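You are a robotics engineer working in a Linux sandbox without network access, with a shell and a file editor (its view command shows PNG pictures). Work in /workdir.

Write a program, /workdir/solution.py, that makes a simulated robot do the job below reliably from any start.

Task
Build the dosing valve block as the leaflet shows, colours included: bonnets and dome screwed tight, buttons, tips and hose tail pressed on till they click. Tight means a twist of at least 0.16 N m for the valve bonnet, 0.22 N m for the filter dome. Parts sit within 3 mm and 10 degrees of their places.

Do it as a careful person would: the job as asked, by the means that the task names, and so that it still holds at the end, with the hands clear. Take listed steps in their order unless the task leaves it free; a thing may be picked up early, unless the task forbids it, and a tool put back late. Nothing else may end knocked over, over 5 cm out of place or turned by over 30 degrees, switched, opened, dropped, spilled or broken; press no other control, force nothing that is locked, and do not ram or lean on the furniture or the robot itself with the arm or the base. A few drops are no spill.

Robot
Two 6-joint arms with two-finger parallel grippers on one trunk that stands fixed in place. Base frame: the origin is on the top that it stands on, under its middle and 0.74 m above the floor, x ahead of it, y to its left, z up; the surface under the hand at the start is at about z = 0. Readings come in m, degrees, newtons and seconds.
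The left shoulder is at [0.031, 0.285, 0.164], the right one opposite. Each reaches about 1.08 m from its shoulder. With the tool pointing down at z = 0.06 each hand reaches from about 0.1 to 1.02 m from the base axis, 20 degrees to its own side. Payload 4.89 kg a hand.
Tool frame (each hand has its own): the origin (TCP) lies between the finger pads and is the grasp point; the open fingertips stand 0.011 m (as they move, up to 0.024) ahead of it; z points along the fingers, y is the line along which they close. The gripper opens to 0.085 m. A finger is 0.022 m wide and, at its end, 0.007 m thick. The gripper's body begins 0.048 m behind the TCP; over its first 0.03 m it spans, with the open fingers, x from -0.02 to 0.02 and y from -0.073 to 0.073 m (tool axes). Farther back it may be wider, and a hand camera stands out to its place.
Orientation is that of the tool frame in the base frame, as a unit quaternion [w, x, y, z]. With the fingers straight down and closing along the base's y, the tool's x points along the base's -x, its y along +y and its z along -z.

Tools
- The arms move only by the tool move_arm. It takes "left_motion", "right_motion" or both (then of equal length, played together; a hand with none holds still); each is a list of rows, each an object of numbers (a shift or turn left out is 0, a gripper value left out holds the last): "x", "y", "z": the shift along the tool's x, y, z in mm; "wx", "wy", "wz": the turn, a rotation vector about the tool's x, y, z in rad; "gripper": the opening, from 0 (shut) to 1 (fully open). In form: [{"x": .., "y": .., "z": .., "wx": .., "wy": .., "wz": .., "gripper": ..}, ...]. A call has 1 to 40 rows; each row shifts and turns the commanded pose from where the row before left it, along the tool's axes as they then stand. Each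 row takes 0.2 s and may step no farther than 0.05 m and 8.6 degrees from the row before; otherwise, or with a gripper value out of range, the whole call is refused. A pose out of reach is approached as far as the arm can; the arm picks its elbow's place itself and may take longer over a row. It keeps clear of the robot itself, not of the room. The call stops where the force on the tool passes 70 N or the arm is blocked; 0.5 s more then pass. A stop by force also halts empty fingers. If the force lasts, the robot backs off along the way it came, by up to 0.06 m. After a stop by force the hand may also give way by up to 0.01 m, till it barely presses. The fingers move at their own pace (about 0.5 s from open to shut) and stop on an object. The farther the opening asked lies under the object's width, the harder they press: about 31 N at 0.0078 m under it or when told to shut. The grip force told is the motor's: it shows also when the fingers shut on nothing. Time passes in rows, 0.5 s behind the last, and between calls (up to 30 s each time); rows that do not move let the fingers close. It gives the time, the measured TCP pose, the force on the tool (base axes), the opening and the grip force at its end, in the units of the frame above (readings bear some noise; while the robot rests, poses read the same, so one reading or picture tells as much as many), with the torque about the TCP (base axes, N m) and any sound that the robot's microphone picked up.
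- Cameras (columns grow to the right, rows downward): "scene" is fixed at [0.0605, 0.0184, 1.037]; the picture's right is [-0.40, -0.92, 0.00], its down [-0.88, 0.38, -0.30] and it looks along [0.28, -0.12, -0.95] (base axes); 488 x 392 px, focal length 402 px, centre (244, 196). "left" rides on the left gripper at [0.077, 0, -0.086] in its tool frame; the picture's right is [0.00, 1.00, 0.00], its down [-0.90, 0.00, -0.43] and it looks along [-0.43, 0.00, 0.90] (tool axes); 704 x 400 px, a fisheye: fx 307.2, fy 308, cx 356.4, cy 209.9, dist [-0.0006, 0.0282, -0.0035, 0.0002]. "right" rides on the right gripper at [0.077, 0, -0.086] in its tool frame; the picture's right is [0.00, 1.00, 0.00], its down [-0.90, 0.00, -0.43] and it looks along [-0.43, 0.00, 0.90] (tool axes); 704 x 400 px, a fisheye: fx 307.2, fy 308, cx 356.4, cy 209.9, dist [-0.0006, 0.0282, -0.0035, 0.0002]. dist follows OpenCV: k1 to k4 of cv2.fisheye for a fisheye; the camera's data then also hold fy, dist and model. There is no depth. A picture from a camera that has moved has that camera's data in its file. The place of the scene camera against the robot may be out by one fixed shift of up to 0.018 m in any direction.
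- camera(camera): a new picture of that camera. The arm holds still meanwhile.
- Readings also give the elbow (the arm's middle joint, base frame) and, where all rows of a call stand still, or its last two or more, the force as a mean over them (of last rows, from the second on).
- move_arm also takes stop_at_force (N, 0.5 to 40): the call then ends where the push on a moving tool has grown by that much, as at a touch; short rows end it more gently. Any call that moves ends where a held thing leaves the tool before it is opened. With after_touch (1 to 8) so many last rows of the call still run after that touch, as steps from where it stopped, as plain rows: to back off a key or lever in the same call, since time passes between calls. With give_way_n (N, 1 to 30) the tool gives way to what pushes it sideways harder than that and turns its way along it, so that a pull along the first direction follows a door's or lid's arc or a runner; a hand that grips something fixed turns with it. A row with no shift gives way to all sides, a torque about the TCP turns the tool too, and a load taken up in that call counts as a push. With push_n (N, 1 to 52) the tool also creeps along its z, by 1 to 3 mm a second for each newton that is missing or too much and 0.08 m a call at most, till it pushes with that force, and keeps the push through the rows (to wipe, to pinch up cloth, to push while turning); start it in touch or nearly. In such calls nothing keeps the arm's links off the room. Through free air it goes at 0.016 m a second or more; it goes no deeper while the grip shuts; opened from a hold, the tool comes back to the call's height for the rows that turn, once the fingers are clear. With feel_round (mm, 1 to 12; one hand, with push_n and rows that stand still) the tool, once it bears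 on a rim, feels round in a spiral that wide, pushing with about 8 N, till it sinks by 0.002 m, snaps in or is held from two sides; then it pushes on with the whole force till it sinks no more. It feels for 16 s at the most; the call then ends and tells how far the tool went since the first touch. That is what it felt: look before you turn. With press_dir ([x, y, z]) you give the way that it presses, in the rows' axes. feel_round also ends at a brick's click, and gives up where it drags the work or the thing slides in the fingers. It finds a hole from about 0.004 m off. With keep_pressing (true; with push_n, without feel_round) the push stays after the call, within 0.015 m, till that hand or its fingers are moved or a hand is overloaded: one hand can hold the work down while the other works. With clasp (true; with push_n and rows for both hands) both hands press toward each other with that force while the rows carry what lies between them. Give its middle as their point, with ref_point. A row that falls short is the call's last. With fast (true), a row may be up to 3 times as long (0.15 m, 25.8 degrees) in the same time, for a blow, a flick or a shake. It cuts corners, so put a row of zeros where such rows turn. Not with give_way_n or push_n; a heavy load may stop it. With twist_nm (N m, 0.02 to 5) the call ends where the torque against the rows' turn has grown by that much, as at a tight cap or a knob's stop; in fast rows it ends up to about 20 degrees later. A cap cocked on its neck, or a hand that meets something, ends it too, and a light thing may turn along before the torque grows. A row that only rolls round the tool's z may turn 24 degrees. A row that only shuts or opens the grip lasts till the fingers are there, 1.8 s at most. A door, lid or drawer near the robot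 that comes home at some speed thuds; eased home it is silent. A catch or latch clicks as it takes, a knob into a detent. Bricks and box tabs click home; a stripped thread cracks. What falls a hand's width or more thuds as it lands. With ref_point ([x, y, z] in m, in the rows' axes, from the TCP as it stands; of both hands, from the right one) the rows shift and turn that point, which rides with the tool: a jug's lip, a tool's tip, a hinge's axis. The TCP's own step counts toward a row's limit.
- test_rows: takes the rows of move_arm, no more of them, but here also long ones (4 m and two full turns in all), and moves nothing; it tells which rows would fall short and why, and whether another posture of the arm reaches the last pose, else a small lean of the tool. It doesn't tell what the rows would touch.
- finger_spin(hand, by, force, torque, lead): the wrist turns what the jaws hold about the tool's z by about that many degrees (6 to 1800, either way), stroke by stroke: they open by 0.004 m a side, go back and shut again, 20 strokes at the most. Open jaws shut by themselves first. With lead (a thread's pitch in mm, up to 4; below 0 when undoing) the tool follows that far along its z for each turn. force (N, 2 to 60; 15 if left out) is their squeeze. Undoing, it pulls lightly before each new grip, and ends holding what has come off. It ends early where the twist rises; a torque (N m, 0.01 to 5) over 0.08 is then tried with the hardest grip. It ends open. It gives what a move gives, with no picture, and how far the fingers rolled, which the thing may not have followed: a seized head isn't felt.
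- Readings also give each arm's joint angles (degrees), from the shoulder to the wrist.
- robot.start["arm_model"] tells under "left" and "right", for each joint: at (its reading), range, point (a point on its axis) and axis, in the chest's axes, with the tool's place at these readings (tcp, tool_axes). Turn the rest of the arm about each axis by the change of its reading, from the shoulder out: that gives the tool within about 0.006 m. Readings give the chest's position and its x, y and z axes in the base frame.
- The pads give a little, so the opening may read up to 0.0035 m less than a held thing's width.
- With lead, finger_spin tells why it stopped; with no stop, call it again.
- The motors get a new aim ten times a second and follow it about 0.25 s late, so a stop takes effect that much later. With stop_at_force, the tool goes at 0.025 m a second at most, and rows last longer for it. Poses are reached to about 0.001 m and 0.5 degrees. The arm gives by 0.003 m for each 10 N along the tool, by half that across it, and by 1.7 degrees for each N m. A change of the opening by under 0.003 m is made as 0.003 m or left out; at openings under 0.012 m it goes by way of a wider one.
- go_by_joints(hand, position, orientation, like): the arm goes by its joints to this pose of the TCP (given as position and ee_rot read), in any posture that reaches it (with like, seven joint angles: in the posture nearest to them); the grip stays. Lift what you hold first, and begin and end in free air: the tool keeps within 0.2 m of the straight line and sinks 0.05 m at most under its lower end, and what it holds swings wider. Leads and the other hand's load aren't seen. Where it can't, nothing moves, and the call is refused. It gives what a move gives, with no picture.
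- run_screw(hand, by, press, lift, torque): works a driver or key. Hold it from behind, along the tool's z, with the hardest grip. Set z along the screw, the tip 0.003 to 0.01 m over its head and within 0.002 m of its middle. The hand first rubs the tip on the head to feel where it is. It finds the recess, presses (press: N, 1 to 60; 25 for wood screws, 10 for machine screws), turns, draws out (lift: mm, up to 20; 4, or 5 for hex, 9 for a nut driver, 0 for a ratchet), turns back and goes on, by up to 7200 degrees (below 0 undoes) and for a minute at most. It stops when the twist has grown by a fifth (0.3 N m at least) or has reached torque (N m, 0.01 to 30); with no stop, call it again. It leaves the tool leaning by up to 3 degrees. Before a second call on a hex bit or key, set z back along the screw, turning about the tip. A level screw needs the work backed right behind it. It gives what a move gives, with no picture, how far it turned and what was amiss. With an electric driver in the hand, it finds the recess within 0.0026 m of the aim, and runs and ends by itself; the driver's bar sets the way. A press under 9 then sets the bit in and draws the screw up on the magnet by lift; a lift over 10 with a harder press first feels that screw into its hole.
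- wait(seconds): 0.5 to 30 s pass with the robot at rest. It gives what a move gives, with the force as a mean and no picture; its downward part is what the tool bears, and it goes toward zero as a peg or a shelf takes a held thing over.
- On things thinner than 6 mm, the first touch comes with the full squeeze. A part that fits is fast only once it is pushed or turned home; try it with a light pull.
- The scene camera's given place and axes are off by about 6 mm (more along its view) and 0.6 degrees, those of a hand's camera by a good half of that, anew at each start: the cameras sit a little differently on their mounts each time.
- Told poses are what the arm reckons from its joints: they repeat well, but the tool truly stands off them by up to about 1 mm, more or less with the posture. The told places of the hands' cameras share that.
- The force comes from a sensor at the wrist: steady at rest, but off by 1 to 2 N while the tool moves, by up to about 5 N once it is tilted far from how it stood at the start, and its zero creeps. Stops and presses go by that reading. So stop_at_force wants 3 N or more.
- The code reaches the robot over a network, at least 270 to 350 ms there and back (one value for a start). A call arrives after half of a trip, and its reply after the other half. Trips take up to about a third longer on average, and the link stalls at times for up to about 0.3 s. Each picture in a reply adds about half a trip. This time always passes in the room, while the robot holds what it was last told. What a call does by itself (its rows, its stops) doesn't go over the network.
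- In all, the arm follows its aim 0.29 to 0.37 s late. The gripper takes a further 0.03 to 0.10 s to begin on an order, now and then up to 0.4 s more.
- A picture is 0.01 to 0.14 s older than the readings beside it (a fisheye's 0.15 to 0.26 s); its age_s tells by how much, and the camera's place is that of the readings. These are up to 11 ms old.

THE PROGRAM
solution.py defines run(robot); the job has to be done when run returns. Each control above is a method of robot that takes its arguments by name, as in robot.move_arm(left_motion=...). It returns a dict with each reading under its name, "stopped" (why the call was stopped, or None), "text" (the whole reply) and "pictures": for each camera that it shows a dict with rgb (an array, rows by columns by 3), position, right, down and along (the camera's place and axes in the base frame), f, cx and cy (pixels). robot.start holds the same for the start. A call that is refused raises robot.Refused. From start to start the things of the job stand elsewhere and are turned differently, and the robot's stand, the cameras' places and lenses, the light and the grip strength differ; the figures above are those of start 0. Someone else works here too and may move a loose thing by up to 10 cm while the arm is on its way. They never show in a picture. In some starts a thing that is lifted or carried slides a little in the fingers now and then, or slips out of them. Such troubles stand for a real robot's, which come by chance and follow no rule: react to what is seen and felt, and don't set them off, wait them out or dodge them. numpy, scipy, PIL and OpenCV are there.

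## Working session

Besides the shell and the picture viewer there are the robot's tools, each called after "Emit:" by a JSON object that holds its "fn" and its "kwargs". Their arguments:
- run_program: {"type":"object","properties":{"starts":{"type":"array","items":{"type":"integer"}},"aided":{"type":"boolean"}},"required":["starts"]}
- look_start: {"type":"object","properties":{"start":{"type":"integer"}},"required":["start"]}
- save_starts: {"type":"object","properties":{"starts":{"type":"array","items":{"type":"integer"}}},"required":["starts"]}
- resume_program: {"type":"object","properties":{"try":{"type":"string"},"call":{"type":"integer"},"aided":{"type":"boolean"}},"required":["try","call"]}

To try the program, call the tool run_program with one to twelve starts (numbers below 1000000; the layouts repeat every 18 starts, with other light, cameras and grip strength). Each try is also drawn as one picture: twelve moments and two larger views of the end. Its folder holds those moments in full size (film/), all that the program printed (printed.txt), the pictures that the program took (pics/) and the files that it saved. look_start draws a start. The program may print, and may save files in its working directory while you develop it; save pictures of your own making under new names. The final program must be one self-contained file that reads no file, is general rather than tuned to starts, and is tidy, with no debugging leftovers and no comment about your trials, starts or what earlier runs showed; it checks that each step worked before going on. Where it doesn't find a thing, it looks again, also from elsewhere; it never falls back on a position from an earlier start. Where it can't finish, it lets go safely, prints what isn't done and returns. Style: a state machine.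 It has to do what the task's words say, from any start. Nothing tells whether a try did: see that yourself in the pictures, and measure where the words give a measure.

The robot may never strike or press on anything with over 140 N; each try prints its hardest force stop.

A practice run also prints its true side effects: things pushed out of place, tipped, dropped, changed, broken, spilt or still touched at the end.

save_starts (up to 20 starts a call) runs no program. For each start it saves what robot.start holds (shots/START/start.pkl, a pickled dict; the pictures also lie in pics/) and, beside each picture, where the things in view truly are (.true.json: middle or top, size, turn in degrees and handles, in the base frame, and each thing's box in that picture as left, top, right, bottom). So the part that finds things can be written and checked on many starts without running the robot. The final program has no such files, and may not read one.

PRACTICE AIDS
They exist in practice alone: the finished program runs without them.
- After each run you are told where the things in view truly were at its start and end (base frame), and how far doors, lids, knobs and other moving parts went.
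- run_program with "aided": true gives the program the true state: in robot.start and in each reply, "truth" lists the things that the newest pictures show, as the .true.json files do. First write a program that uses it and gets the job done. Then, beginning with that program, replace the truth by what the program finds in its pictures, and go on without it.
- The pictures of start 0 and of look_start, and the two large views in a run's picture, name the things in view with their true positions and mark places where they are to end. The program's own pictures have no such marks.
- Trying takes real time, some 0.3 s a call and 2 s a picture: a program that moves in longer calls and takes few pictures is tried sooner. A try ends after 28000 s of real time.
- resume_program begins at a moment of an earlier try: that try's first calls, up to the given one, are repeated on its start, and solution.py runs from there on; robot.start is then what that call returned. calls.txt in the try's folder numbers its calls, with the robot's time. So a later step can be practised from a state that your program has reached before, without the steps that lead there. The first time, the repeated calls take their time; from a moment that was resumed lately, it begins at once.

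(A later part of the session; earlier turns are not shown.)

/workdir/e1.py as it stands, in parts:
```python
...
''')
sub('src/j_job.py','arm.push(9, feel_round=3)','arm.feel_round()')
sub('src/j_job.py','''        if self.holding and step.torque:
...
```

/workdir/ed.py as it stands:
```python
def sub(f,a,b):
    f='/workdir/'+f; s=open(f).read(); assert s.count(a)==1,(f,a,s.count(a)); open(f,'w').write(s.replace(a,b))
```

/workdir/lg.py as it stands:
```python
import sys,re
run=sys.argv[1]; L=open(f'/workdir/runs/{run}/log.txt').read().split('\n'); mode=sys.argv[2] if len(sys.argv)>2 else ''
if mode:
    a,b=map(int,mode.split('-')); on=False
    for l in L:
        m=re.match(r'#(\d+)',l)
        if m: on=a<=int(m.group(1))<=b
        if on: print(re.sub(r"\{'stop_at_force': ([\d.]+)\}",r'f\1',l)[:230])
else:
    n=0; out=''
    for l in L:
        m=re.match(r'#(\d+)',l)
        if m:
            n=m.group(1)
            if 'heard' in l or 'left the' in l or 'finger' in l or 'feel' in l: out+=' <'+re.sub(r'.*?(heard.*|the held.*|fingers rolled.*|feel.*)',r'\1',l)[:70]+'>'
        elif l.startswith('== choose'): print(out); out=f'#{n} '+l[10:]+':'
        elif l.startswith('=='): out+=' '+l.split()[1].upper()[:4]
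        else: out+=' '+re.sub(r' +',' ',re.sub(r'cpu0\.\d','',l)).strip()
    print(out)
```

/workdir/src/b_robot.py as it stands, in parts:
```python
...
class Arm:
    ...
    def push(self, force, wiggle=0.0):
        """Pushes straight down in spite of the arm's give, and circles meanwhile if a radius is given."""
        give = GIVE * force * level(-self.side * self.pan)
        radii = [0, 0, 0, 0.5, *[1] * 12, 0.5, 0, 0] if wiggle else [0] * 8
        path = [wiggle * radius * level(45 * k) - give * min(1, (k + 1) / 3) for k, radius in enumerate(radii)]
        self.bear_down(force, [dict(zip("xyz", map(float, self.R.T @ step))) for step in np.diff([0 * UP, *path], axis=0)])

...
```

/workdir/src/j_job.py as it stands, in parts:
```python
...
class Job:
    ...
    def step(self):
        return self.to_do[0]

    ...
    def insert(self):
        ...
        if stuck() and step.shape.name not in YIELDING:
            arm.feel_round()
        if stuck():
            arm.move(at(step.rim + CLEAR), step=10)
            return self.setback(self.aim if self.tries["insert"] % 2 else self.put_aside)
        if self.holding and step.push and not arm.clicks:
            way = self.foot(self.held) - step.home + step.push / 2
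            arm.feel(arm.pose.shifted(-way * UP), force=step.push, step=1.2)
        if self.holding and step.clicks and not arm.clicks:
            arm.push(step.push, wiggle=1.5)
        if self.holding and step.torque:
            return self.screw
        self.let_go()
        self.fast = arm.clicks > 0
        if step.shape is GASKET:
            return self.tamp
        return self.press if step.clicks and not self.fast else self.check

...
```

```bash
cd /workdir && export OMP_NUM_THREADS=1 OPENBLAS_NUM_THREADS=1 && python - <<'E'
from ed import sub
sub('src/j_job.py','''        if self.holding and step.clicks and not arm.clicks:
            arm.push(step.push, wiggle=1.5)
''','')
E
for k in 7 11 14; do python lg.py 012_start$k | grep "purple tip" | cut -c1-2500; echo; done
```

```text
 SURV survey orange gasket [ 204.6 -165.2 19.2] l0.0 h42 s1.36 blue button [225. 204.8 17. ] l0.0 h82 s1.35 red button [ 224.5 -395.7 16.6] l0.0 h-17 s1.33 yellow tip [205. 44.5 26.1] l0.0 h56 s1.28 white bonnet [ 315.2 -395.3 35.1] l0.0 h10 s1.28 white nozzle [311.3 146.9 26.6] l0.0 h-124 s1.24 green seat [ 275.8 -277.3 16.1] l0.0 h105 s1.23 green seat [255.2 114.7 16.1] l0.0 h-177 s1.21 blue stem [444.3 -94.4 45.1] l0.0 h75 s1.10 teal filter [ 150.8 -163.2 30.1] l0.0 h81 s1.07 brass hose tail [204.9 -35.3 34. ] l0.0 h77 s1.04 red stem [ 415.1 -305.3 45.1] l0.0 h173 s1.03 steel spring [427. 131.3 19.1] l0.0 h-176 s0.92 black nozzle [ 334.9 -305.4 26.6] l0.0 h95 s0.90 black dome [385.2 255.7 37.1] l0.0 h110 s0.84 white bonnet [499. 149.2 20.2] l89.1 h27 s0.72 steel spring [ 414.6 -377.3 19.1] l0.0 h-156 s0.43 purple tip [ 130.5 -118.9 7.2] l86.3 h-65 s0.47 cpu25.5
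#457 purple tip (right) : INSP examine purple tip [ 131.4 -119.5 7.5] l89.8 h112 s1.33 snug 0.61 n3 cpu3.4 PLAN right [ 131.4 -119.5 33.4] h22 t0.0 open 42 > [ 174.7 -116. 41.8] h0 t0.0 STAGED cpu1.3 APPR follow purple tip [ 131.2 -119.7 7.5] l89.8 h112 s0.86 d[-0.3 -0.2 0. ] snug 0.64 PICK INSP examine purple tip [ 132. -120.5 7.2] l89.9 h112 s1.33 snug 0.61 n3 cpu3.3 PLAN right [ 132. -120.5 33.4] h22 t0.0 open 42 > [ 174.7 -116. 42.1] h0 t0.0 STAGED cpu1.2 APPR follow purple tip [ 132.2 -120.4 7.2] l89.9 h112 s0.86 d[ 0.2 0.1 -0. ] snug 0.63 PICK INSP examine purple tip [ 131. -118.2 7.2] l89.7 h112 s1.36 snug 0.58 n3 cpu3.8 PLAN right [ 131. -118.2 33.4] h22 t0.0 open 42 > [ 174.7 -116. 42. ] h0 t0.0 STAGED cpu1.4 APPR follow purple tip [ 131. -118.3 7.2] l89.7 h112 s0.86 d[-0. -0.1 -0. ] snug 0.65 PICK INSP examine purple tip [ 130.1 -115.8 7.3] l90.1 h113 s1.35 snug 0.63 n3 cpu3.2 PLAN right [ 133. -114.6 34.9] h23 t10.0 open 42 > [ 177.8 -116. 43.5] h0 t10.0 STAGED cpu1.5 APPR follow purple tip [ 130. -115.5 7.3] l90.1 h112 s0.90 d[-0.1 0.3 -0. ] snug 0.71 PICK INSP examine purple tip [ 130.4 -117.1 7.4] l90.0 h113 s1.35 snug 0.61 n3 cpu4.4 PLAN right [ 127.6 -118.3 31.1] h23 t-10.0 open 42 > [ 171.5 -116. 39.6] h0 t-10.0 STAGED cpu1.7 APPR follow purple tip [ 130.3 -116.7 7.4] l90.0 h113 s0.89 d[-0.1 0.3 -0. ] snug 0.62 PICK CARR AIM in_hand tip d[-0.3 -0.1 -0. ] turn[ 0.1 -0. -0.1] s0.81 snug 0.42 SET_ INSP examine purple tip [ 174.4 -116.4 16.2] l90.4 h90 s1.25 snug 0.65 n3 cpu3.3 PLAN right [ 174.5 -103.3 31.6] h90 t60.0 open 25 > [ 307.4 -185.4 86.2] h0 t-30.4 APPR follow purple tip [ 174.1 -116.5 16.2] l90.4 h89 s1.01 d[-0.3 -0.1 -0. ] snug 0.50 PICK CARR AIM in_hand tip d[-0.5 0. -0.1] turn[-0. -0.1 0. ] s0.65 snug 0.44 block_now [374.07 -95. 43.14] 0.23 snug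 0.60 INSE PRES <heard: snap> CHEC in_place purple tip (right) [-0. 0.1 -0.6] lean 1.1 s1.19 snug 0.52

 SURV survey yellow tip [255.6 44.4 26. ] l0.0 h64 s1.39 orange gasket [ 255.3 -165.5 18.1] l0.0 h93 s1.37 blue button [275.5 204.1 17.3] l0.0 h108 s1.35 red button [ 274.9 -395.7 17.5] l0.0 h64 s1.33 green seat [305.8 114.4 16.1] l0.0 h-128 s1.25 green seat [ 276. -342.2 16.1] l0.0 h-167 s1.25 black dome [435.6 254.3 37.5] l1.0 h145 s1.25 white bonnet [ 365.3 -396.2 35.1] l0.0 h3 s1.22 blue stem [415.7 83.5 45.5] l0.0 h-63 s1.15 black nozzle [ 385.5 -305.6 26.6] l0.0 h-177 s1.10 red stem [ 465.8 -306.2 45.1] l0.0 h118 s1.00 white nozzle [542.9 198.5 17.6] l0.0 h162 s0.99 steel spring [489.7 133.9 19.7] l0.0 h-65 s0.97 white bonnet [381.6 146. 29. ] l90.5 h-5 s1.05 brass hose tail [255.5 -35.2 33.9] l0.0 h19 s0.69 steel spring [ 465.5 -375.7 19.1] l0.0 h61 s0.66 purple tip [ 185.8 -220.7 8.4] l105.7 h138 s0.78 teal filter [ 174.1 -170.5 10.6] l90.2 h-166 s0.48 cpu23.2
#579 purple tip (right) : INSP examine purple tip [ 185.5 -219.6 8. ] l71.2 h-41 s1.21 snug 0.61 n3 cpu3.6 PLAN NO PLAN cpu1.7 SHOV INSP examine purple tip [ 183.1 -221.9 7.4] l89.2 h-48 s1.28 snug 0.58 n3 cpu3.7 PLAN right [ 185.4 -219.8 34.9] h42 t10.0 open 42 > [ 227.5 -173.9 43.4] h30 t10.0 STAGED cpu1.1 APPR follow purple tip [ 183. -222.3 7.4] l89.2 h-49 s1.24 d[-0.1 -0.4 -0. ] snug 0.62 PICK INSP examine purple tip [ 182.1 -221.1 7. ] l89.3 h-49 s1.21 snug 0.58 n3 cpu3.5 PLAN right [ 184.5 -219. 34.9] h41 t10.0 open 42 > [ 227.5 -173.9 43.7] h30 t10.0 STAGED APPR follow purple tip [ 181.8 -221. 7. ] l89.3 h-49 s1.33 d[-0.3 0.1 -0. ] snug 0.67 PICK INSP examine purple tip [ 154.5 -235.8 7.4] l89.8 h-63 s1.08 snug 0.61 n3 cpu4.7 PLAN right [ 152. -231. 27.5] h-63 t-25.0 open 25 > [ 222.1 -170.8 35.9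] h-60 t-24.8 STAGED APPR follow purple tip [ 154.3 -235.7 7.4] l89.8 h-63 s1.29 d[-0.2 0.1 -0. ] snug 0.69 PICK CARR AIM in_hand tip d[0. 0. 0.] turn[0. 0.2 0. ] s0.47 snug 0.50 SET_ INSP examine purple tip [ 224.7 -175.3 16.1] l90.0 h-60 s1.21 snug 0.57 n3 cpu3.6 PLAN right [ 230.6 -185.6 34.8] h-60 t45.0 open 25 > [ 354.7 -180.9 85. ] h-15 t-45.0 APPR follow purple tip [ 224.7 -175.1 16.1] l90.0 h-60 s1.01 d[-0. 0.2 -0. ] snug 0.58 PICK CARR AIM in_hand tip d[-0.3 0. 0. ] turn[ 0. 0. -0.] s0.92 snug 0.48 block_now [425.51 -95.78 43.11] -0.09 snug 0.56 INSE PRES CHEC in_place purple tip (right) [-0. 0.2 5.1] lean 0.3 s1.04 snug 0.47 CHEC in_place purple tip (right) [0.2 0. 5. ] lean 2.4 s0.82 snug 0.35 PRES CHEC in_place purple tip (right) [0.2 0.6 5.6] lean 2.2 s0.80 snug 0.29 PRES CHEC in_place purple tip (right) [0.2 0.3 6.7] lean 2.6 s0.69 snug 0.29 PLAN right [ 373.6 -185.4 95.1] h30 t0.0 open 25 > [ 372.5 -185.7 95. ] h0 t-2.4 APPR follow purple tip [ 374.6 -185.7 73.3] l2.6 h8 s1.19 d[ 1.1 -0.3 0. ] snug 0.41 PICK CARR AIM in_hand tip d[-0. 0. -0.] turn[-0.1 0.2 0. ] s0.67 snug 0.26 block_now [424.93 -95.47 43.11] -0.09 snug 0.67 INSE <heard: snap> CHEC in_place purple tip (right) [ 0.3 -0.5 0. ] lean 3.0 s1.20 snug 0.41

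 SURV survey steel spring [368.1 127.9 19.6] l3.2 h-108 s1.46 orange gasket [ 254.4 -164.5 18.8] l0.0 h94 s1.37 yellow tip [254.4 45.5 25.9] l0.0 h-32 s1.37 blue button [273.9 205.5 17.2] l0.0 h-6 s1.36 red button [ 274.4 -394.9 16.7] l0.0 h55 s1.35 green seat [ 249.4 -102.4 16.2] l0.0 h175 s1.27 green seat [304.1 115.5 16.2] l0.0 h-124 s1.26 teal filter [ 151.1 -200.6 21.2] l0.0 h18 s1.24 white bonnet [ 364.6 -394.6 35.2] l0.0 h33 s1.24 black dome [433.9 255.6 37.6] l1.1 h141 s1.21 black nozzle [ 384.4 -304.3 26.7] l0.0 h168 s1.14 blue stem [527.9 151. 36.2] l0.0 h164 s1.06 red stem [ 464.5 -304.4 45.2] l0.0 h130 s1.03 white nozzle [535.8 193. 17.7] l0.0 h-136 s0.87 steel spring [ 464.5 -373.8 19.5] l0.0 h45 s0.80 white bonnet [427.1 105.8 29.8] l90.7 h54 s0.95 brass hose tail [254.2 -34.3 33.6] l0.0 h-37 s0.67 purple tip [ 182.2 -266.4 6.9] l90.4 h-65 s0.81 cpu21.6
#484 purple tip (right) : INSP examine purple tip [ 182.4 -266.4 7.5] l89.9 h-66 s1.26 snug 0.57 n3 cpu3.1 PLAN right [ 188. -263.8 35.8] h24 t20.0 open 42 > [ 227.1 -289. 44.2] h60 t20.0 STAGED cpu1.2 APPR follow purple tip [ 182.5 -266.5 7.5] l89.9 h-65 s1.19 d[ 0.1 -0.1 0. ] snug 0.76 PICK INSP examine purple tip [ 182.6 -265.5 7. ] l91.2 h-71 s1.29 snug 0.55 n3 cpu3.6 PLAN right [ 188.4 -263.5 35.8] h19 t20.0 open 42 > [ 227.1 -289. 44.8] h60 t20.0 STAGED cpu1.2 APPR follow purple tip [ 182.5 -265.7 7. ] l91.2 h-73 s1.21 d[-0.1 -0.1 0. ] snug 0.69 PICK INSP examine purple tip [ 178. -265. 7.3] l90.5 h-77 s1.26 snug 0.58 n3 cpu3.4 PLAN NO PLAN cpu1.9 SHOV INSP examine purple tip [ 170.9 -262.6 7. ] l90.5 h-77 s1.28 snug 0.63 n3 cpu4.8 PLAN right [ 168.3 -251.2 27.5] h-77 t-20.0 open 20 > [ 218.1 -164. 36.3] h-60 t-20.5 STAGED cpu2.5 APPR follow purple tip [ 170.7 -262.5 7.1] l90.5 h-77 s1.48 d[-0.2 0.1 0.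 ] snug 0.69 PICK CARR AIM in_hand tip d[-1.3 0.1 -0.2] turn[0. 0.3 0.1] s0.47 snug 0.52 SET_ INSP examine purple tip [ 224.2 -174.3 16.3] l89.7 h-61 s1.30 snug 0.59 n3 cpu3.5 PLAN right [ 232. -188.3 30.2] h-61 t65.0 open 25 > [ 358.2 -184.4 89.2] h0 t-24.7 APPR follow purple tip [ 224.3 -174.5 16.3] l89.7 h-61 s1.25 d[ 0.1 -0.1 0. ] snug 0.64 PICK CARR AIM in_hand tip d[-0.2 0.2 -0. ] turn[ 0. -0.1 -0. ] s0.90 snug 0.48 block_now [424.49 -94.67 43.18] -0.02 snug 0.70 INSE PRES <heard: snap> CHEC in_place purple tip (right) [-0. 0.2 -1.2] lean 0.7 s1.28 snug 0.47
```

```bash
cd /workdir && for r in 008_start0 009_start2 009_start3 009_start9 012_start4 012_start5 012_start6 012_start8 012_start10 012_start12 012_start15 012_start16; do echo $r; python lg.py $r | grep "purple tip" | cut -c1-700; done; grep -c . t20.py; cat t20.py; cat t31.py
```

```text
008_start0
 SURV survey yellow tip [254.9 45.2 25.5] l0.0 h-63 s1.41 orange gasket [ 254.9 -164.9 18.4] l0.0 h142 s1.36 red button [ 274.8 -395.1 17. ] l0.0 h72 s1.35 blue button [274.9 205.2 17. ] l0.0 h-150 s1.33 white nozzle [400. 135.8 26.6] l0.0 h63 s1.31 green seat [305. 115.3 16.1] l0.0 h114 s1.23 white bonnet [ 364.9 -395.1 35.1] l0.0 h62 s1.21 teal filter [ 175.2 -180.8 21.1] l0.0 h-77 s1.18 green seat [ 146.1 -241.6 7.1] l0.0 h-55 s1.16 black dome [434.8 255.1 37.8] l1.9 h144 s1.14 blue stem [431.2 94.8 45.4] l0.0 h-25 s1.11 red stem [ 465. -305.1 45.1] l0.0 h55 s1.04 steel spring [ 464.9 -374.5 19.1] l0.0 h133 s0.96 black nozzle [ 385. -304.9 26.6] l0.0 h65 s0.95 steel spring [493.6 -80.9 19
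#350 purple tip (right) : INSP examine purple tip [ 286.8 -229.9 16.4] l89.8 h74 s1.36 snug 0.58 n3 cpu2.7 PLAN right [ 290.9 -215.4 36.1] h74 t35.0 open 25 > [ 353.2 -184.8 85.8] h0 t-54.8 APPR follow purple tip [ 287.1 -229.7 16.4] l89.8 h75 s1.19 d[0.3 0.3 0. ] snug 0.67 PICK CARR AIM in_hand tip d[-0. -0. -0.] turn[ 0. -0.2 -0. ] s0.92 snug 0.58 block_now [424.94 -94.68 43.1 ] 0.17 snug 0.65 INSE <feel_round': 3, 'press_dir': [0.8168350242396573, 0.002759577784593436> PRES <heard: snap> CHEC CHECK purple tip (right) [-0. -0.4 -0. ] lean 1.1 s1.35 snug 0.48 1 0
009_start2
 SURV survey blue button [274.7 204.4 17.8] l0.0 h-162 s1.36 orange gasket [ 254.5 -164.8 18.5] l0.0 h71 s1.34 red button [ 274.6 -395.5 16.6] l0.0 h39 s1.33 white nozzle [391.9 170.4 26.7] l0.0 h78 s1.33 yellow tip [254.9 44.8 26.1] l0.0 h-70 s1.32 green seat [305. 114.5 15.9] l0.0 h-168 s1.26 green seat [288.1 -99. 15.9] l0.0 h-123 s1.26 black dome [434.5 254.6 37.3] l1.3 h137 s1.23 white bonnet [ 365. -395.6 34.9] l0.0 h104 s1.21 teal filter [ 133.4 -161.7 20.9] l0.0 h-72 s1.20 blue stem [459.8 169.5 45.1] l0.0 h112 s1.15 black nozzle [ 384.7 -305. 26.4] l0.0 h121 s1.07 red stem [ 465. -305. 44.9] l0.0 h127 s0.98 purple tip [ 334.1 -340.2 15.7] l90.9 h-89 s1.03 steel spring [537.6 140.2 9
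#483 purple tip (right) : INSP examine purple tip [ 334.2 -341.3 15.8] l91.5 h92 s0.95 snug 0.46 n3 cpu4.7 PLAN right [ 333.8 -328.2 33.8] h92 t50.0 open 25 > [ 354.6 -185. 85.5] h0 t-41.5 APPR follow purple tip [ 334.4 -340.2 15.8] l91.5 h91 s0.00 d[ 0.2 1. -0. ] snug 0.18 INSP examine None cpu4.5
#505 purple tip (right) {'setback': 2}: SEAR survey purple tip [ 427.6 -330.2 15.9] l90.5 h105 s0.92
#514 purple tip (right) {'setback': 2, 'search': 1}: INSP examine purple tip [ 427.8 -330.2 16.1] l90.2 h105 s1.38 snug 0.58 n3 cpu4.6 PLAN right [ 424.8 -319. 36.1] h105 t30.0 open 25 > [ 352.9 -185. 84.4] h0 t-60.2 APPR PLAN right [ 424.8 -319. 36.1] h105 t30.0 open 25 > [ 353.6 -179.8 84.4] h-15 t-60.2 APPR follow purple tip [ 427.8 -330.3 16.1] l90.2 h105 s1.01 d[-0. -0.1 -0. ] snug 0.59 PICK CARR AIM in_hand tip d[-0. 0. 0.1] turn[-0. -0.4 0.1] s0.96 snug 0.56 block_now [424.22 -94.77 42.86] 0.24 snug 0.54 INSE PRES <heard: snap> CHEC in_place purple tip (right) [-0. 0.1 -1.3] lean 0.9 s1.13 snug 0.44
009_start3
 SURV survey orange gasket [ 254.3 -165.2 18.3] l0.0 h6 s1.37 blue button [274.4 204.8 16.2] l0.0 h137 s1.34 red button [ 274.6 -395.4 17.5] l0.0 h14 s1.31 yellow tip [254.5 44.9 25.1] l0.0 h175 s1.31 green seat [304.5 114.9 15.7] l0.0 h-95 s1.23 white bonnet [ 364.8 -395.3 34.7] l0.0 h14 s1.23 black dome [434.2 254.9 37.3] l1.9 h142 s1.23 green seat [ 206.3 -180.2 15.7] l0.0 h94 s1.21 white nozzle [384.4 114.8 26.2] l0.0 h72 s1.19 black nozzle [ 384.6 -305. 26.2] l0.0 h117 s1.05 teal filter [ 218.2 -272.9 29.7] l0.0 h-105 s1.04 blue stem [ 492.3 -114.1 45. ] l0.0 h-174 s1.00 red stem [ 464.7 -305.1 44.7] l0.0 h139 s0.90 white bonnet [398. 165. 28.4] l89.9 h-70 s1.08 steel spring [428. 109.3
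#583 purple tip (right) : INSP examine purple tip [ 205.6 -128.8 16.1] l89.9 h177 s1.48 snug 0.56 n3 cpu4.7 PLAN right [ 192.5 -128.2 35.6] h177 t35.0 open 25 > [ 353. -185.9 85.8] h0 t-54.9 APPR follow purple tip [ 205.9 -129. 16.1] l89.9 h178 s1.13 d[ 0.3 -0.1 -0. ] snug 0.58 PICK CARR AIM in_hand tip d[-0. -0. -0.] turn[ 0.1 0.1 -0.1] s0.81 snug 0.41 block_now [424.71 -95.31 42.65] 0.18 snug 0.50 INSE PRES CHEC in_place purple tip (right) [-0. 1. 2.7] lean 3.1 s0.77 snug 0.36 CHEC in_place purple tip (right) [-0.1 0.7 2.5] lean 1.5 s0.62 snug 0.31 PRES <heard: snap> CHEC in_place purple tip (right) [-0.2 0.5 -1.1] lean 0.8 s1.05 snug 0.41
009_start9
 SURV survey orange gasket [ 254.6 -165.7 19.4] l0.0 h132 s1.35 blue button [274.8 204.4 17.1] l0.0 h28 s1.35 red button [ 274.1 -395.7 17.4] l0.0 h89 s1.29 yellow tip [254.9 44.4 25. ] l0.0 h42 s1.26 green seat [212.5 -98.8 15.8] l0.0 h150 s1.25 green seat [305.1 114.5 15.8] l0.0 h168 s1.23 steel spring [421.9 93.4 19.2] l3.4 h98 s1.17 white bonnet [ 364.5 -396.1 34.9] l0.0 h39 s1.12 teal filter [ 242.4 -300.7 30.6] l0.0 h128 s1.08 black nozzle [ 384.4 -305.6 26.3] l0.0 h-159 s1.08 blue stem [ 496.1 -194.2 44.8] l0.0 h42 s1.07 red stem [ 465.1 -305.6 44.8] l0.0 h44 s1.01 black dome [434.8 254.6 37.3] l1.3 h142 s0.96 white bonnet [406.3 154.8 28.9] l90.8 h-85 s1.13 steel spring [ 465.3 -375.
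#455 purple tip (right) : INSP examine purple tip [ 161.5 -209.4 6.9] l89.6 h-136 s1.25 snug 0.53 n3 cpu4.9 PLAN right [ 166.2 -205. 27.4] h44 t5.0 open 25 > [ 229.9 -179.5 36.1] h-30 t4.6 STAGED APPR follow purple tip [ 161.8 -209.2 6.9] l89.6 h-137 s1.28 d[ 0.3 0.2 -0. ] snug 0.54 PICK CARR AIM in_hand tip d[-0.1 -0.1 -0.1] turn[-0. -0.2 0. ] s1.09 snug 0.40 SET_ INSP examine purple tip [ 222.6 -179.2 16.2] l89.9 h149 s1.49 snug 0.57 n3 cpu5.1 PLAN right [ 211.3 -172.5 35.8] h149 t35.0 open 25 > [ 352.8 -185.8 86. ] h0 t-54.9 APPR follow purple tip [ 222.9 -179.2 16.2] l89.9 h150 s1.21 d[ 0.3 -0. -0. ] snug 0.65 PICK CARR AIM in_hand tip d[-0.7 -0. -0.1] turn[ 0. -0.2 -0. ] s0.96 snug 0.56
012_start4
 SURV survey blue button [274.6 304.4 16.5] l0.0 h-3 s1.36 red button [ 275. -295.3 16.4] l0.0 h126 s1.32 orange gasket [255. -65.6 18. ] l0.0 h-109 s1.32 brass hose tail [255. 64.5 33.6] l0.0 h-53 s1.29 white nozzle [425.8 228.3 26.1] l0.0 h131 s1.28 yellow tip [254.8 144.1 24.6] l0.0 h114 s1.26 green seat [304.7 214.4 15.6] l0.0 h-95 s1.24 white bonnet [ 365.1 -295.5 34.6] l0.0 h-81 s1.24 black dome [434.4 354.4 37.1] l1.2 h-137 s1.22 blue stem [354.7 225.4 44.6] l0.0 h152 s1.12 black nozzle [ 385. -205.3 26.1] l0.0 h67 s0.99 red stem [ 465.3 -205.2 44.6] l0.0 h126 s0.98 teal filter [167.9 -41.7 20.7] l0.0 h77 s0.95 green seat [ 135.3 -209.6 6.6] l0.0 h-88 s0.91 steel spring [463.1 269.8 1
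#515 purple tip (right) : INSP examine purple tip [ 224.4 -208.6 15.5] l90.1 h-119 s1.15 snug 0.56 n3 cpu5.3 PLAN right [ 223.8 -209.8 36.1] h61 t0.0 open 25 > [ 224.4 -205.5 35.9] h-30 t0.1 STAGED cpu2.3 APPR follow purple tip [ 224.3 -208.4 15.5] l90.1 h-118 s1.11 d[-0.1 0.2 0. ] snug 0.52 PICK CARR AIM in_hand tip d[-1.1 0.1 -0.3] turn[ 0. -0.1 0. ] s0.69 snug 0.43 SET_ INSP examine purple tip [ 225. -206.7 16.1] l89.9 h150 s1.37 snug 0.57 n3 cpu3.4 PLAN right [ 212.5 -199.3 35.1] h150 t40.0 open 25 > [354.1 -85.6 87.2] h0 t-49.9 APPR follow purple tip [ 225.4 -207. 16.1] l89.9 h150 s0.91 d[ 0.3 -0.4 0. ] snug 0.59 PICK CARR AIM in_hand tip d[-0.7 -0. -0.2] turn[ 0.1 -0.1 -0.1] s0.63 snug
012_start5
 SURV survey orange gasket [ 254.6 -165.3 18.1] l0.0 h-159 s1.37 red button [ 274.6 -395.7 16.7] l0.0 h63 s1.35 blue button [274.1 204.3 17.5] l0.0 h-105 s1.34 yellow tip [254.5 44.8 25.4] l0.0 h-120 s1.32 white nozzle [418.5 205.3 26.3] l0.0 h-100 s1.29 green seat [ 195.6 -220.2 15.6] l0.0 h-130 s1.25 green seat [304.4 114.4 15.6] l0.0 h178 s1.24 white bonnet [ 364.9 -395.4 34.6] l0.0 h51 s1.23 teal filter [ 320.7 -235.5 29.6] l0.0 h141 s1.14 black nozzle [ 384.8 -305.2 26.1] l0.0 h-147 s1.14 blue stem [490.5 -75.3 44.7] l0.0 h53 s1.10 black dome [434.3 254.5 36.6] l0.0 h-174 s1.05 red stem [ 464.8 -305.3 44.6] l0.0 h51 s1.04 steel spring [ 464.7 -374.7 19. ] l0.0 h60 s0.90 purple tip [ 177
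#522 purple tip (right) : INSP examine purple tip [ 178.6 -137.8 7. ] l90.4 h-131 s1.41 snug 0.58 n3 cpu3.7 PLAN right [ 172.3 -145. 30.4] h49 t5.0 open 25 > [ 216.5 -141.1 38.8] h-30 t5.4 STAGED cpu2.1 APPR follow purple tip [ 178.5 -137.9 7. ] l90.4 h-132 s1.44 d[-0.1 -0.1 0. ] snug 0.60 PICK CARR AIM in_hand tip d[-0.5 0.1 -0.1] turn[-0. 0. 0.] s0.86 snug 0.38 SET_ INSP examine purple tip [ 224.2 -144.8 16. ] l90.0 h150 s1.44 snug 0.58 n3 cpu3.9 PLAN right [ 214.2 -139. 35.9] h150 t30.0 open 25 > [ 353.5 -180.1 84.2] h-15 t-60.0 APPR follow purple tip [ 224.5 -144.7 16. ] l90.0 h150 s1.13 d[ 0.3 0.1 -0. ] snug 0.60 PICK CARR AIM in_hand tip d[-0.5 -0. -0.1] turn[ 0. -0.1 -0. ] s1.03 snug 
012_start6
 SURV survey yellow tip [254.9 45.2 25.4] l0.0 h13 s1.40 orange gasket [ 254.7 -164.9 18.4] l0.0 h83 s1.36 blue button [274.6 205. 17.6] l0.0 h13 s1.34 red button [ 274.5 -395.3 17. ] l0.0 h30 s1.34 white bonnet [ 364.7 -395.1 35.3] l0.0 h39 s1.25 green seat [304.9 115.1 16.3] l0.0 h173 s1.25 blue stem [425.2 204.9 45.3] l0.0 h106 s1.12 black nozzle [ 384.6 -305. 26.8] l0.0 h156 s1.10 teal filter [ 318.6 -264. 30.3] l0.0 h106 s1.05 white nozzle [486.9 144.8 26.8] l0.0 h139 s1.01 red stem [ 464.8 -305.1 45.3] l0.0 h154 s1.00 steel spring [354.8 149.1 20.5] l2.4 h57 s0.98 black dome [434.9 255.2 38. ] l1.7 h136 s0.97 steel spring [ 464.7 -374.5 19.3] l0.0 h-176 s0.94 white bonnet [442.3 96.7 2
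#483 purple tip (right) : INSP examine purple tip [ 169. -264.1 7.3] l89.5 h21 s1.35 snug 0.56 n3 cpu4.0 PLAN right [ 179.3 -260. 25.1] h21 t50.0 open 25 > [ 355.2 -185.1 84.6] h0 t-39.5 APPR follow purple tip [ 169.3 -263.6 7.3] l89.5 h21 s1.14 d[0.3 0.5 0. ] snug 0.56 PICK CARR AIM in_hand tip d[-0.2 0.1 -0.1] turn[-0. 0.1 0. ] s0.87 snug 0.42 block_now [424.56 -94.83 43.34] 0.07 snug 0.61 INSE PRES <heard: snap> CHEC in_place purple tip (right) [-0. 0.2 -0.7] lean 1.0 s1.14 snug 0.49
012_start8
 SURV survey blue button [224.6 304.5 18.2] l0.0 h36 s1.36 red button [ 224.3 -295.4 18.4] l0.0 h41 s1.36 orange gasket [204.1 -65.4 18.7] l0.0 h-128 s1.35 yellow tip [204.9 144.5 25.6] l0.0 h-120 s1.34 brass hose tail [204.3 64.7 34. ] l0.0 h108 s1.34 white nozzle [319.7 187.6 27.2] l0.0 h132 s1.32 green seat [254.5 214.6 16.7] l0.0 h22 s1.28 white bonnet [ 314.5 -295.2 35.8] l0.0 h89 s1.28 green seat [265.5 8.7 16.7] l0.0 h-83 s1.21 teal filter [265.4 -90.5 30.7] l0.0 h-176 s1.14 blue stem [360.9 197.7 45.8] l0.0 h40 s1.12 red stem [ 414.3 -205.2 45.7] l0.0 h67 s1.08 steel spring [315.3 259.5 19.7] l0.0 h29 s1.05 white bonnet [385.5 355. 38.7] l1.9 h-143 s1.03 black nozzle [ 334.2 -205.1 2
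#233 dome (left) {'setback': 1, 'search': 1}: SEAR survey brass hose tail [204.2 64.7 33.7] l0.0 h152 s1.38 blue button [224.5 304.6 18.2] l0.0 h47 s1.37 red button [ 224.3 -295.2 18.6] l0.0 h37 s1.35 yellow tip [204.7 144.3 25.5] l0.0 h-149 s1.34 white nozzle [319.5 187.6 27.2] l0.0 h130 s1.31 white bonnet [ 314.5 -295.2 35.7] l0.0 h59 s1.27 white bonnet [385.1 354.8 38.9] l0.0 h-167 s0.96 black nozzle [ 334.2 -205.2 27.3] l0.0 h56 s0.96 purple tip [128. -37.6 7.9] l88.3 h168 s0.99 black dome [ 320. -118.9 71.7] l0.0 h138 s0.35 cpu22.4
#286 dome (left) {'setback': 2, 'search': 2, 'sweep': 1}: SEAR survey red button [ 224. -295.4 18.5] l0.0 h34 s1.38 blue button [224.7 304.5 17.5] l0.0 h43 s1.35 yellow tip [204.8 144.8 26.1] l0.0 h-178 s1.27 brass hose tail [204.5 64.5 33.5] l0.0 h-179 s1.24 white bonnet [ 314.3 -295.4 35.8] l0.0 h72 s1.24 white nozzle [319.9 187.4 27.2] l0.0 h121 s1.23 black nozzle [ 334. -205.5 27.6] l0.0 h48 s1.00 white bonnet [385.9 353.8 37. ] l0.0 h109 s0.86 purple tip [127.8 -37.3 7.6] l88.9 h168 s0.85 black dome [ 321.3 -118.5 71.7] l0.0 h-144 s0.43 cpu22.3
#339 dome (left) {'setback': 3, 'search': 3, 'sweep': 2}: SEAR survey blue button [224.4 304.4 18.2] l0.0 h-10 s1.37 white bonnet [ 314.5 -295.3 36.4] l0.0 h76 s1.34 red button [ 224.2 -295.4 18.4] l0.0 h31 s1.34 white nozzle [319.5 187.5 27.3] l0.0 h-37 s1.33 yellow tip [204.5 144.5 26.3] l0.0 h-176 s1.24 brass hose tail [204. 65. 33.4] l0.0 h42 s1.21 black dome [384.4 354.5 37.7] l0.0 h-106 s1.01 black nozzle [ 334.3 -205.4 27.2] l0.0 h65 s0.94 purple tip [126.5 -37.3 8. ] l88.7 h-12 s1.08 white bonnet [320.5 109.1 69.7] l0.0 h-95 s0.37 cpu10.5
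#611 purple tip (right) : INSP examine purple tip [127.8 -37.3 8.3] l90.0 h-13 s1.42 snug 0.58 n3 cpu5.1 PLAN left [142.5 -40.7 28.5] h-13 t50.0 open 25 > [302.9 -79.9 88.8] h-15 t-40.0 APPR follow purple tip [128.4 -37.7 8.3] l90.0 h-13 s1.09 d[ 0.6 -0.4 -0. ] snug 0.65 PICK CARR AIM in_hand tip d[0.2 0.1 0.1] turn[ 0. -0.1 -0. ] s1.10 snug 0.36 block_now [374. 5.25 43.66] 0.27 snug 0.67 INSE <heard: snap> CHEC in_place purple tip (right) [-0. -0.4 0.2] lean 1.3 s1.10 snug 0.53
012_start10
 SURV survey yellow tip [254.2 145. 24.6] l0.0 h126 s1.39 orange gasket [254.1 -65.4 16.9] l0.0 h-49 s1.35 blue button [274.3 304.8 17.2] l0.0 h17 s1.34 brass hose tail [254.1 65.3 32.6] l0.0 h113 s1.33 red button [ 274.9 -295.5 17.4] l0.0 h44 s1.31 green seat [304.3 215. 16. ] l0.0 h-93 s1.24 white bonnet [ 364.9 -295.7 35. ] l0.0 h-122 s1.22 green seat [ 122.2 -217.9 7. ] l0.0 h-17 s1.16 red stem [ 464.8 -205.1 45. ] l0.0 h153 s1.03 teal filter [ 244.5 -239.3 30. ] l0.0 h-154 s1.02 steel spring [370.9 196. 19. ] l0.0 h-156 s1.01 blue stem [490.3 85.5 45.3] l0.0 h-134 s1.00 black dome [433.8 354.5 37. ] l0.0 h-100 s0.99 black nozzle [ 384.6 -205.5 26.5] l0.0 h49 s0.91 white bonnet [401.4 27
#526 purple tip (right) : INSP examine purple tip [ 227.7 -173.7 16.1] l89.4 h110 s1.10 snug 0.55 n3 cpu3.5 PLAN right [ 223.9 -163.3 33.7] h110 t50.0 open 25 > [354.2 -85. 84.2] h0 t-39.4 APPR follow purple tip [ 228. -174.1 16.1] l89.4 h110 s1.08 d[ 0.4 -0.3 0. ] snug 0.57 PICK CARR AIM in_hand tip d[-0.3 -0.1 -0.1] turn[ 0. -0. -0.] s0.69 snug 0.48 block_now [423.52 4.93 42.95] 0.25 snug 0.63 INSE <feel_round': 3, 'press_dir': [0.6314003485402448, -0.00309925829886314> PRES CHEC in_place purple tip (right) None CHEC in_place purple tip (right) None in_place black nozzle (right) [ 0.2 0.5 -0.3]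 lean 2.0 s1.10 snug 0.53 SEAR survey purple tip [329.2 -77.8 16. ] l86.1 h-1 s0.83
#580 purple tip (right) {'insert': 1, 'press': 1, 'check': 2, 'setback': 2, 'search': 1}: INSP examine purple tip [329.6 -77.9 16. ] l89.3 h-2 s1.38 snug 0.61 n3 cpu3.5 PLAN right [324.9 -77.7 36.6] h-2 t0.0 open 25 > [280. -73.4 36.2] h-30 t0.7 STAGED cpu1.3 APPR follow purple tip [329.4 -78. 16. ] l89.3 h-2 s1.36 d[-0.3 -0.2 -0. ] snug 0.69 PICK CARR AIM in_hand tip d[-0.1 0. -0. ] turn[ 0. 0.1 -0. ] s0.83 snug 0.56 SET_ INSP examine purple tip [280.2 -77.4 16. ] l89.9 h-30 s1.36 snug 0.60 n3 cpu3.3 PLAN right [292.9 -84.6 35.4] h-30 t40.0 open 25 > [352.5 -85.3 87.5] h0 t-49.9 APPR follow purple tip [279.8 -77.4 16. ] l89.9 h-29 s1.09 d[-0.4 0. 0. ] snug 0.59 PICK CARR AIM in_hand tip d[ 
012_start12
 SURV survey yellow tip [253.7 44.3 25.7] l0.0 h-36 s1.42 red button [ 273.4 -396.5 16.2] l0.0 h62 s1.37 blue button [273.6 204.1 16.9] l0.0 h-178 s1.36 orange gasket [ 253.5 -165.6 18.6] l0.0 h-137 s1.36 white nozzle [360. 114. 26.2] l0.0 h162 s1.28 green seat [304. 114.4 15.7] l0.0 h-149 s1.26 green seat [ 197.6 -315.9 15.7] l0.0 h145 s1.24 black dome [433.7 254.4 37.1] l1.2 h131 s1.21 teal filter [ 328.7 -275.4 29.7] l0.0 h-6 s1.18 white bonnet [ 363.8 -396.4 34.7] l0.0 h48 s1.17 blue stem [532.2 134.2 35.7] l0.0 h99 s1.09 red stem [ 464.2 -306.1 44.7] l0.0 h42 s1.04 black nozzle [ 383.7 -306.1 26.2] l0.0 h-111 s0.91 steel spring [475.2 130.7 18.7] l0.0 h-177 s0.80 steel spring [ 464.1 -3
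#446 purple tip (right) : INSP examine purple tip [ 208.8 -282.8 15.7] l92.0 h166 s1.35 snug 0.53 n3 cpu3.9 PLAN right [ 214. -284.1 36. ] h-14 t25.0 open 25 > [ 277.6 -302. 35.4] h-60 t27.0 STAGED cpu3.3 APPR follow purple tip [ 208.9 -282.4 15.7] l92.0 h166 s1.05 d[0.1 0.4 0. ] snug 0.56 PICK CARR AIM in_hand tip d[-0.3 -0.2 -0.1] turn[-0. -0. 0.] s0.99 snug 0.43 SET_ INSP examine purple tip [ 275.2 -297.5 15.4] l89.5 h123 s1.26 snug 0.34 n3 cpu4.0 PLAN right [ 268.6 -287.3 32.4] h123 t55.0 open 25 > [ 355.2 -186.3 85. ] h0 t-34.5 APPR follow purple tip [ 276.2 -298.3 15.4] l89.5 h121 s1.15 d[ 1. -0.8 0. ] snug 0.52 PICK CARR AIM in_hand tip d[ 0. -0.2 0. ] turn[ 0. -0.1 -0. ] s0.94 snug 0
012_start15
 SURV survey yellow tip [254.8 44.8 25.2] l0.0 h-165 s1.38 red button [ 274.9 -395.7 17.9] l0.0 h45 s1.36 orange gasket [ 254.9 -165.6 18.2] l0.0 h74 s1.36 blue button [274.4 204.7 17.8] l0.0 h33 s1.35 green seat [304.6 114.6 16.3] l0.0 h133 s1.27 white bonnet [ 364.9 -395.7 35.4] l0.0 h81 s1.25 green seat [ 79.5 -264.6 7.3] l0.0 h122 s1.18 black dome [434.4 254.8 37.3] l0.0 h142 s1.16 black nozzle [ 385. -305.6 26.8] l0.0 h159 s1.14 teal filter [202.8 -92.4 30.3] l0.0 h124 s1.12 steel spring [450.4 108.4 19.8] l4.5 h42 s1.12 red stem [ 465.1 -305.8 45.3] l0.0 h109 s1.00 white nozzle [489.7 184.5 26.8] l0.0 h-79 s0.98 blue stem [537.2 159. 36.3] l0.0 h129 s0.96 white bonnet [393.7 152.8 29.3
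#492 purple tip (right) : INSP examine purple tip [ 296.9 -334.1 16. ] l89.5 h51 s0.93 snug 0.43 n3 cpu5.4 PLAN right [ 304.4 -324.9 35. ] h51 t45.0 open 25 > [ 354.7 -180.9 85.3] h-15 t-44.5 APPR follow purple tip [ 297.9 -332.6 16. ] l89.5 h54 s0.00 d[ 0.9 1.5 -0. ] snug 0.08 INSP examine None cpu4.0
#514 purple tip (right) {'setback': 2}: SEAR survey purple tip [ 343.9 -268.6 16.1] l90.8 h50 s1.24
#523 purple tip (right) {'setback': 2, 'search': 1}: INSP examine purple tip [ 343.7 -268.4 16.2] l89.8 h50 s1.48 snug 0.62 n3 cpu4.5 PLAN right [ 343.3 -268.9 36.8] h50 t0.0 open 25 > [ 314.4 -296.1 36.6] h30 t0.2 STAGED APPR follow purple tip [ 343.6 -268.5 16.2] l89.8 h51 s1.46 d[-0.1 -0.1 -0. ] snug 0.68 PICK CARR AIM in_hand tip d[-0.5 0. -0.1] turn[-0. 0.1 0. ] s0.88 snug 0.58 SET_ INSP examine purple tip [ 314.8 -295.5 16.1] l89.7 h30 s1.45 snug 0.62 n3 cpu4.2 PLAN right [ 326.1 -289. 36.2] h30 t35.0 open 25 > [ 353.6 -180.6 86.5] h-15 t-54.7 APPR follow purple tip [ 315. -295.3 16.1] l89.7 h30 s1.20 d[0.2 0.2 0. ] snug 0.68 PICK CARR AIM in_hand tip d[-0.1 -0. -0. ] turn[ 0. 0. -0.] 
012_start16
 SURV survey orange gasket [ 254.3 -165.2 18.2] l0.0 h3 s1.36 red button [ 274.2 -395.6 17.3] l0.0 h26 s1.36 blue button [274.7 205. 17.1] l0.0 h122 s1.35 white nozzle [389.9 148.8 27.1] l0.0 h102 s1.31 yellow tip [254.5 44.8 25.5] l0.0 h-28 s1.29 black dome [434.7 255.3 38.1] l1.5 h135 s1.28 green seat [304.9 115.1 16.6] l0.0 h104 s1.25 green seat [ 301.3 -244.2 16.6] l0.0 h92 s1.24 white bonnet [ 364.6 -395.6 35.6] l0.0 h56 s1.21 blue stem [351. 204.1 45.6] l0.0 h73 s1.18 teal filter [ 231.2 -111. 30.6] l0.0 h167 s1.14 black nozzle [ 384.5 -305.4 27.1] l0.0 h167 s1.13 red stem [ 465.1 -305.2 45.6] l0.0 h48 s0.97 steel spring [489.1 53.5 20. ] l0.0 h76 s0.94 white bonnet [536.9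 141.4 20.4] 
#464 purple tip (right) : INSP examine purple tip [ 345.9 -274.5 16.3] l90.2 h150 s1.44 snug 0.63 n3 cpu3.8 PLAN right [ 344.8 -273.9 36.9] h-30 t0.0 open 25 > [ 313.8 -293.9 36.9] h-60 t0.2 STAGED cpu1.2 APPR follow purple tip [ 346. -274.2 16.3] l90.2 h150 s1.42 d[ 0. 0.3 -0. ] snug 0.62 PICK CARR AIM in_hand tip d[-0.2 0.1 -0.1] turn[-0. 0.1 0. ] s0.78 snug 0.51 SET_ INSP examine purple tip [ 314.2 -294.9 16.4] l90.0 h120 s1.33 snug 0.62 n3 cpu3.8 PLAN right [ 308.2 -284.4 33.3] h120 t55.0 open 25 > [ 355.4 -184.9 85.7] h0 t-35.0 APPR follow purple tip [ 314.4 -294.7 16.4] l90.0 h120 s1.15 d[0.2 0.3 0. ] snug 0.53 PICK CARR AIM in_hand tip d[0.2 0.1 0.1] turn[ 0. -0.1 -0. ] s0.82 snug 0.4
27
from pf import *
import collections
W=collections.Counter(s.shape for s in STEPS); nm=lambda s:s.paint+' '+s.name
class FA:
    def __init__(s,name,cam): s.name=name; s.side=1 if name=='left' else -1; s.rest=s.pose=Pose(A(480,500*s.side,360),25*s.side); s.camera=cam; s.parked=False; s.bars=lambda p:False
def world(k):
    run=f'006_start{k}'; cams,vs,b,lf=ready(run); S=[v for v in vs if v.tag=='survey']; lf=find_leaflet([v for v in S if v.eye[0]>300],b); be=Bench(b,lf); be.find_props(S)
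    f=f'runs/{run}/found.pk'
    if not os.path.exists(f+'3'): pickle.dump([(SHAPES.index(t.shape),t.centre,t.axis,t.score) for t in Finder(be,S).survey(W,[])],open(f+'3','wb'))
    return be,[FA(h,cams[h]) for h in('right','left')],[Thing(SHAPES[i],c,a,s) for i,c,a,s in pickle.load(open(f+'3','rb'))]
if __name__=='__main__':
  for k in sys.argv[1:]:
    be,arms,loose=world(k); placed=[]; out=[]; t00=time.time()
    for st in STEPS:
        t=[x for x in loose if x.shape is st.shape][0]; loose.remove(t)
        if t.shape is SPRING and t.axis[2]<0: t.axis=-t.axis
        if t.shape is SPRING: t=resting(SPRING,A(*t.centre[:2],be.ground(t.centre)),UP)
        t.centre[2]=max(t.centre[2],resting(t.shape,A(*t.centre[:2],be.ground(t.centre)),t.axis).centre[2])
        for it in range(3):
            t0=time.time(); P=Planner(be,arms,loose+placed); g=P.plan(t,st)
            if not g: out.append(f'NONE {st} {t.centre.round()} {t.axis}'); break
            a=g.arm; hov=g.pose.shifted(45*UP); a.pose=a.rest; r1=Planner(be,arms,loose+placed+[t]).route(a,hov,g.opening); a.pose=g.pose; r2=P.route(a,g.goal.shifted(UP*(10 if g.staged else st.rim-st.caught+CLEAR)),g.width,g.held)
            if t.lean>8 or abs(g.pose.tilt)>12 or g.goal.heading or not r1 or not r2 or g.opening-g.width<10 or time.time()-t0>3: out.append('%s %s l%.0f h%.0f t%.0f o%.0f>%s h%.0f t%.0f r%s%s %.0fs'%(st.shape.name,a.name[0],t.lean,g.pose.heading,g.pose.tilt,g.opening-g.width,'S' if g.staged else '',g.goal.heading,g.goal.tilt,r1 and len(r1),r2 and len(r2),time.time()-t0))
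            if not g.staged: break
            t=g.held.carried_by(g.goal)
        placed.append(st.thing(be.block,st.home))
    print(k,'%.0fs'%(time.time()-t00),' | '.join(out),flush=True)
from lib import *
def states(run):
    f=open(f'/workdir/runs/{run}/states.pk','rb'); out=[]
    while True:
        try: out.append(pickle.load(f))
        except EOFError: return out
def setup(run):
    cams,vs=loadrun(run); S=states(run)
    for h,c in cams.items(): c.__dict__.update(S[2]['cams'][h])
    for v in vs: v.__init__(v.camera,pickle.load(open(f'/workdir/runs/{run}/p{v.n:03d}.pkl','rb'))[1],v.told_p,v.gap)
    return cams,{v.n:v for v in vs},S
def bench_of(s):
    o,h,lo,lh=s['bench']; return Bench(Block(o,h),Block(lo,lh))
if __name__=='__main__':
  for run in sys.argv[1:]:
    cams,V,S=setup(run)
    for s in S:
        if s['state']=='check':
            b=bench_of(s); k=s['progress']; v=V[s['pic']+1]
            for kk in [k]+[j for j in range(k+1,18) if STEPS[j].place==STEPS[k].place][:1]:
                F=Finder(b,[v],[t.thing(b.block,t.home) for t in STEPS[:kk] if STEPS.index(t)<=k]+b.block.marks); st=STEPS[kk]
                r=F.slid(st.thing(b.block,st.home),np.outer(np.arange(-2,st.rim-st.home+2,.5),UP)); r=F.refine(r,[.3,.6,3,3,3,.01])
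                print('   ABSENT' if kk>k else '',st,(r.centre-st.thing(b.block,st.home).centre).round(1),'l%.1f s%.2f snug %.2f'%(r.lean,r.score,F.snugness(r)),end='')
            print()
```

```bash
cd /workdir && sed -i "s/elif l.startswith('== choose'): print(out); out=/elif l.startswith('== choose'): out.startswith(' SURV') or print(re.sub(r'survey.*?cpu\\\\S+','survey',out)); out=/" lg.py && python lg.py 012_start7 466-484 | grep -v "^ \|pic" | cut -c1-170; python lg.py 012_start14 494-503 | grep -v "^ " | cut -c1-170
```

```text
== plan purple tip (right) 
== approach purple tip (right) 
#468 2669/1241s move_a r [ 131.4 -120.    78. ] F [0.  1.9 0.5] Tz -0.02 g 41.6/0   head pan, tilt: [-2.5, 63.6]
#471 2677/1246s move_a r [ 131.1 -119.5   33.4] F [0.1 2.1 0.2] Tz -0.02 g 41.6/0 f4.5  head pan, tilt: [-2.5, 63.6]
#472 2680/1248s move_a r [ 131.3 -119.    35.8] F [-0.2  1.5  7.1] Tz -0.02 g 10.9/36   head pan, tilt: [-2.5, 63.6]
#473 2683/1250s move_a r [ 131.3 -118.9   35.8] F [0.1 2.3 0.2] Tz -0.03 g 42.4/0   head pan, tilt: [-2.5, 63.6]
#474 2686/1252s move_a r [ 131.1 -119.9   77.9] F [ 0.4  2.2 -0.1] Tz -0.05 g 42.4/0   head pan, tilt: [-2.5, 63.6]
== inspect purple tip (right) {'setback': 1}
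#476 2690/1255s move_a r [ 146.6 -119.1   45.2] F [0.4 1.7 0.5] Tz 0.03 g 85.1/0   head pan, tilt: [-2.5, 63.6]
#479 2699/1261s move_a r [ 131.3 -117.2   48.3] F [0.3 2.3 0.2] Tz -0.04 g 85.1/0   head pan, tilt: [-2.5, 63.6]
#482 2713/1270s move_a r [ 132.8 -122.5   48.4] F [-0.1  1.9  0.2] Tz 0.00 g 85.1/0   head pan, tilt: [-2.5, 63.6]
== plan purple tip (right) {'setback': 1}
== approach purple tip (right) {'setback': 1}
#495 2664/1256s move_a r [ 188.1 -263.5   80.8] F [-0.2  0.4 -0.1] Tz 0.05 g 42.3/0   
#497 pic 99 17 approach
== pick purple tip (right) 
#498 2673/1261s move_a r [ 188.3 -263.9   35.3] F [-0.1 -0.4 -0.3] Tz 0.00 g 42.3/0 f4.5  
#499 2676/1263s move_a r [ 189.5 -262.5   38.4] F [0.1 2.9 8.6] Tz -0.01 g 0.0/28   
#500 2679/1265s move_a r [ 189.5 -262.4   38.6] F [-0.6 -0.7 -1.2] Tz 0.00 g 42.0/0   
#501 2682/1267s move_a r [ 188.3 -264.3   81. ] F [-0.3  0.  -1.1] Tz 0.05 g 42.0/0   
== inspect purple tip (right) {'setback': 1}
#503 2685/1270s move_a r [ 196.6 -258.9   45. ] F [ 0.  -0.5 -0.2] Tz 0.00 g 85.3/0   
```

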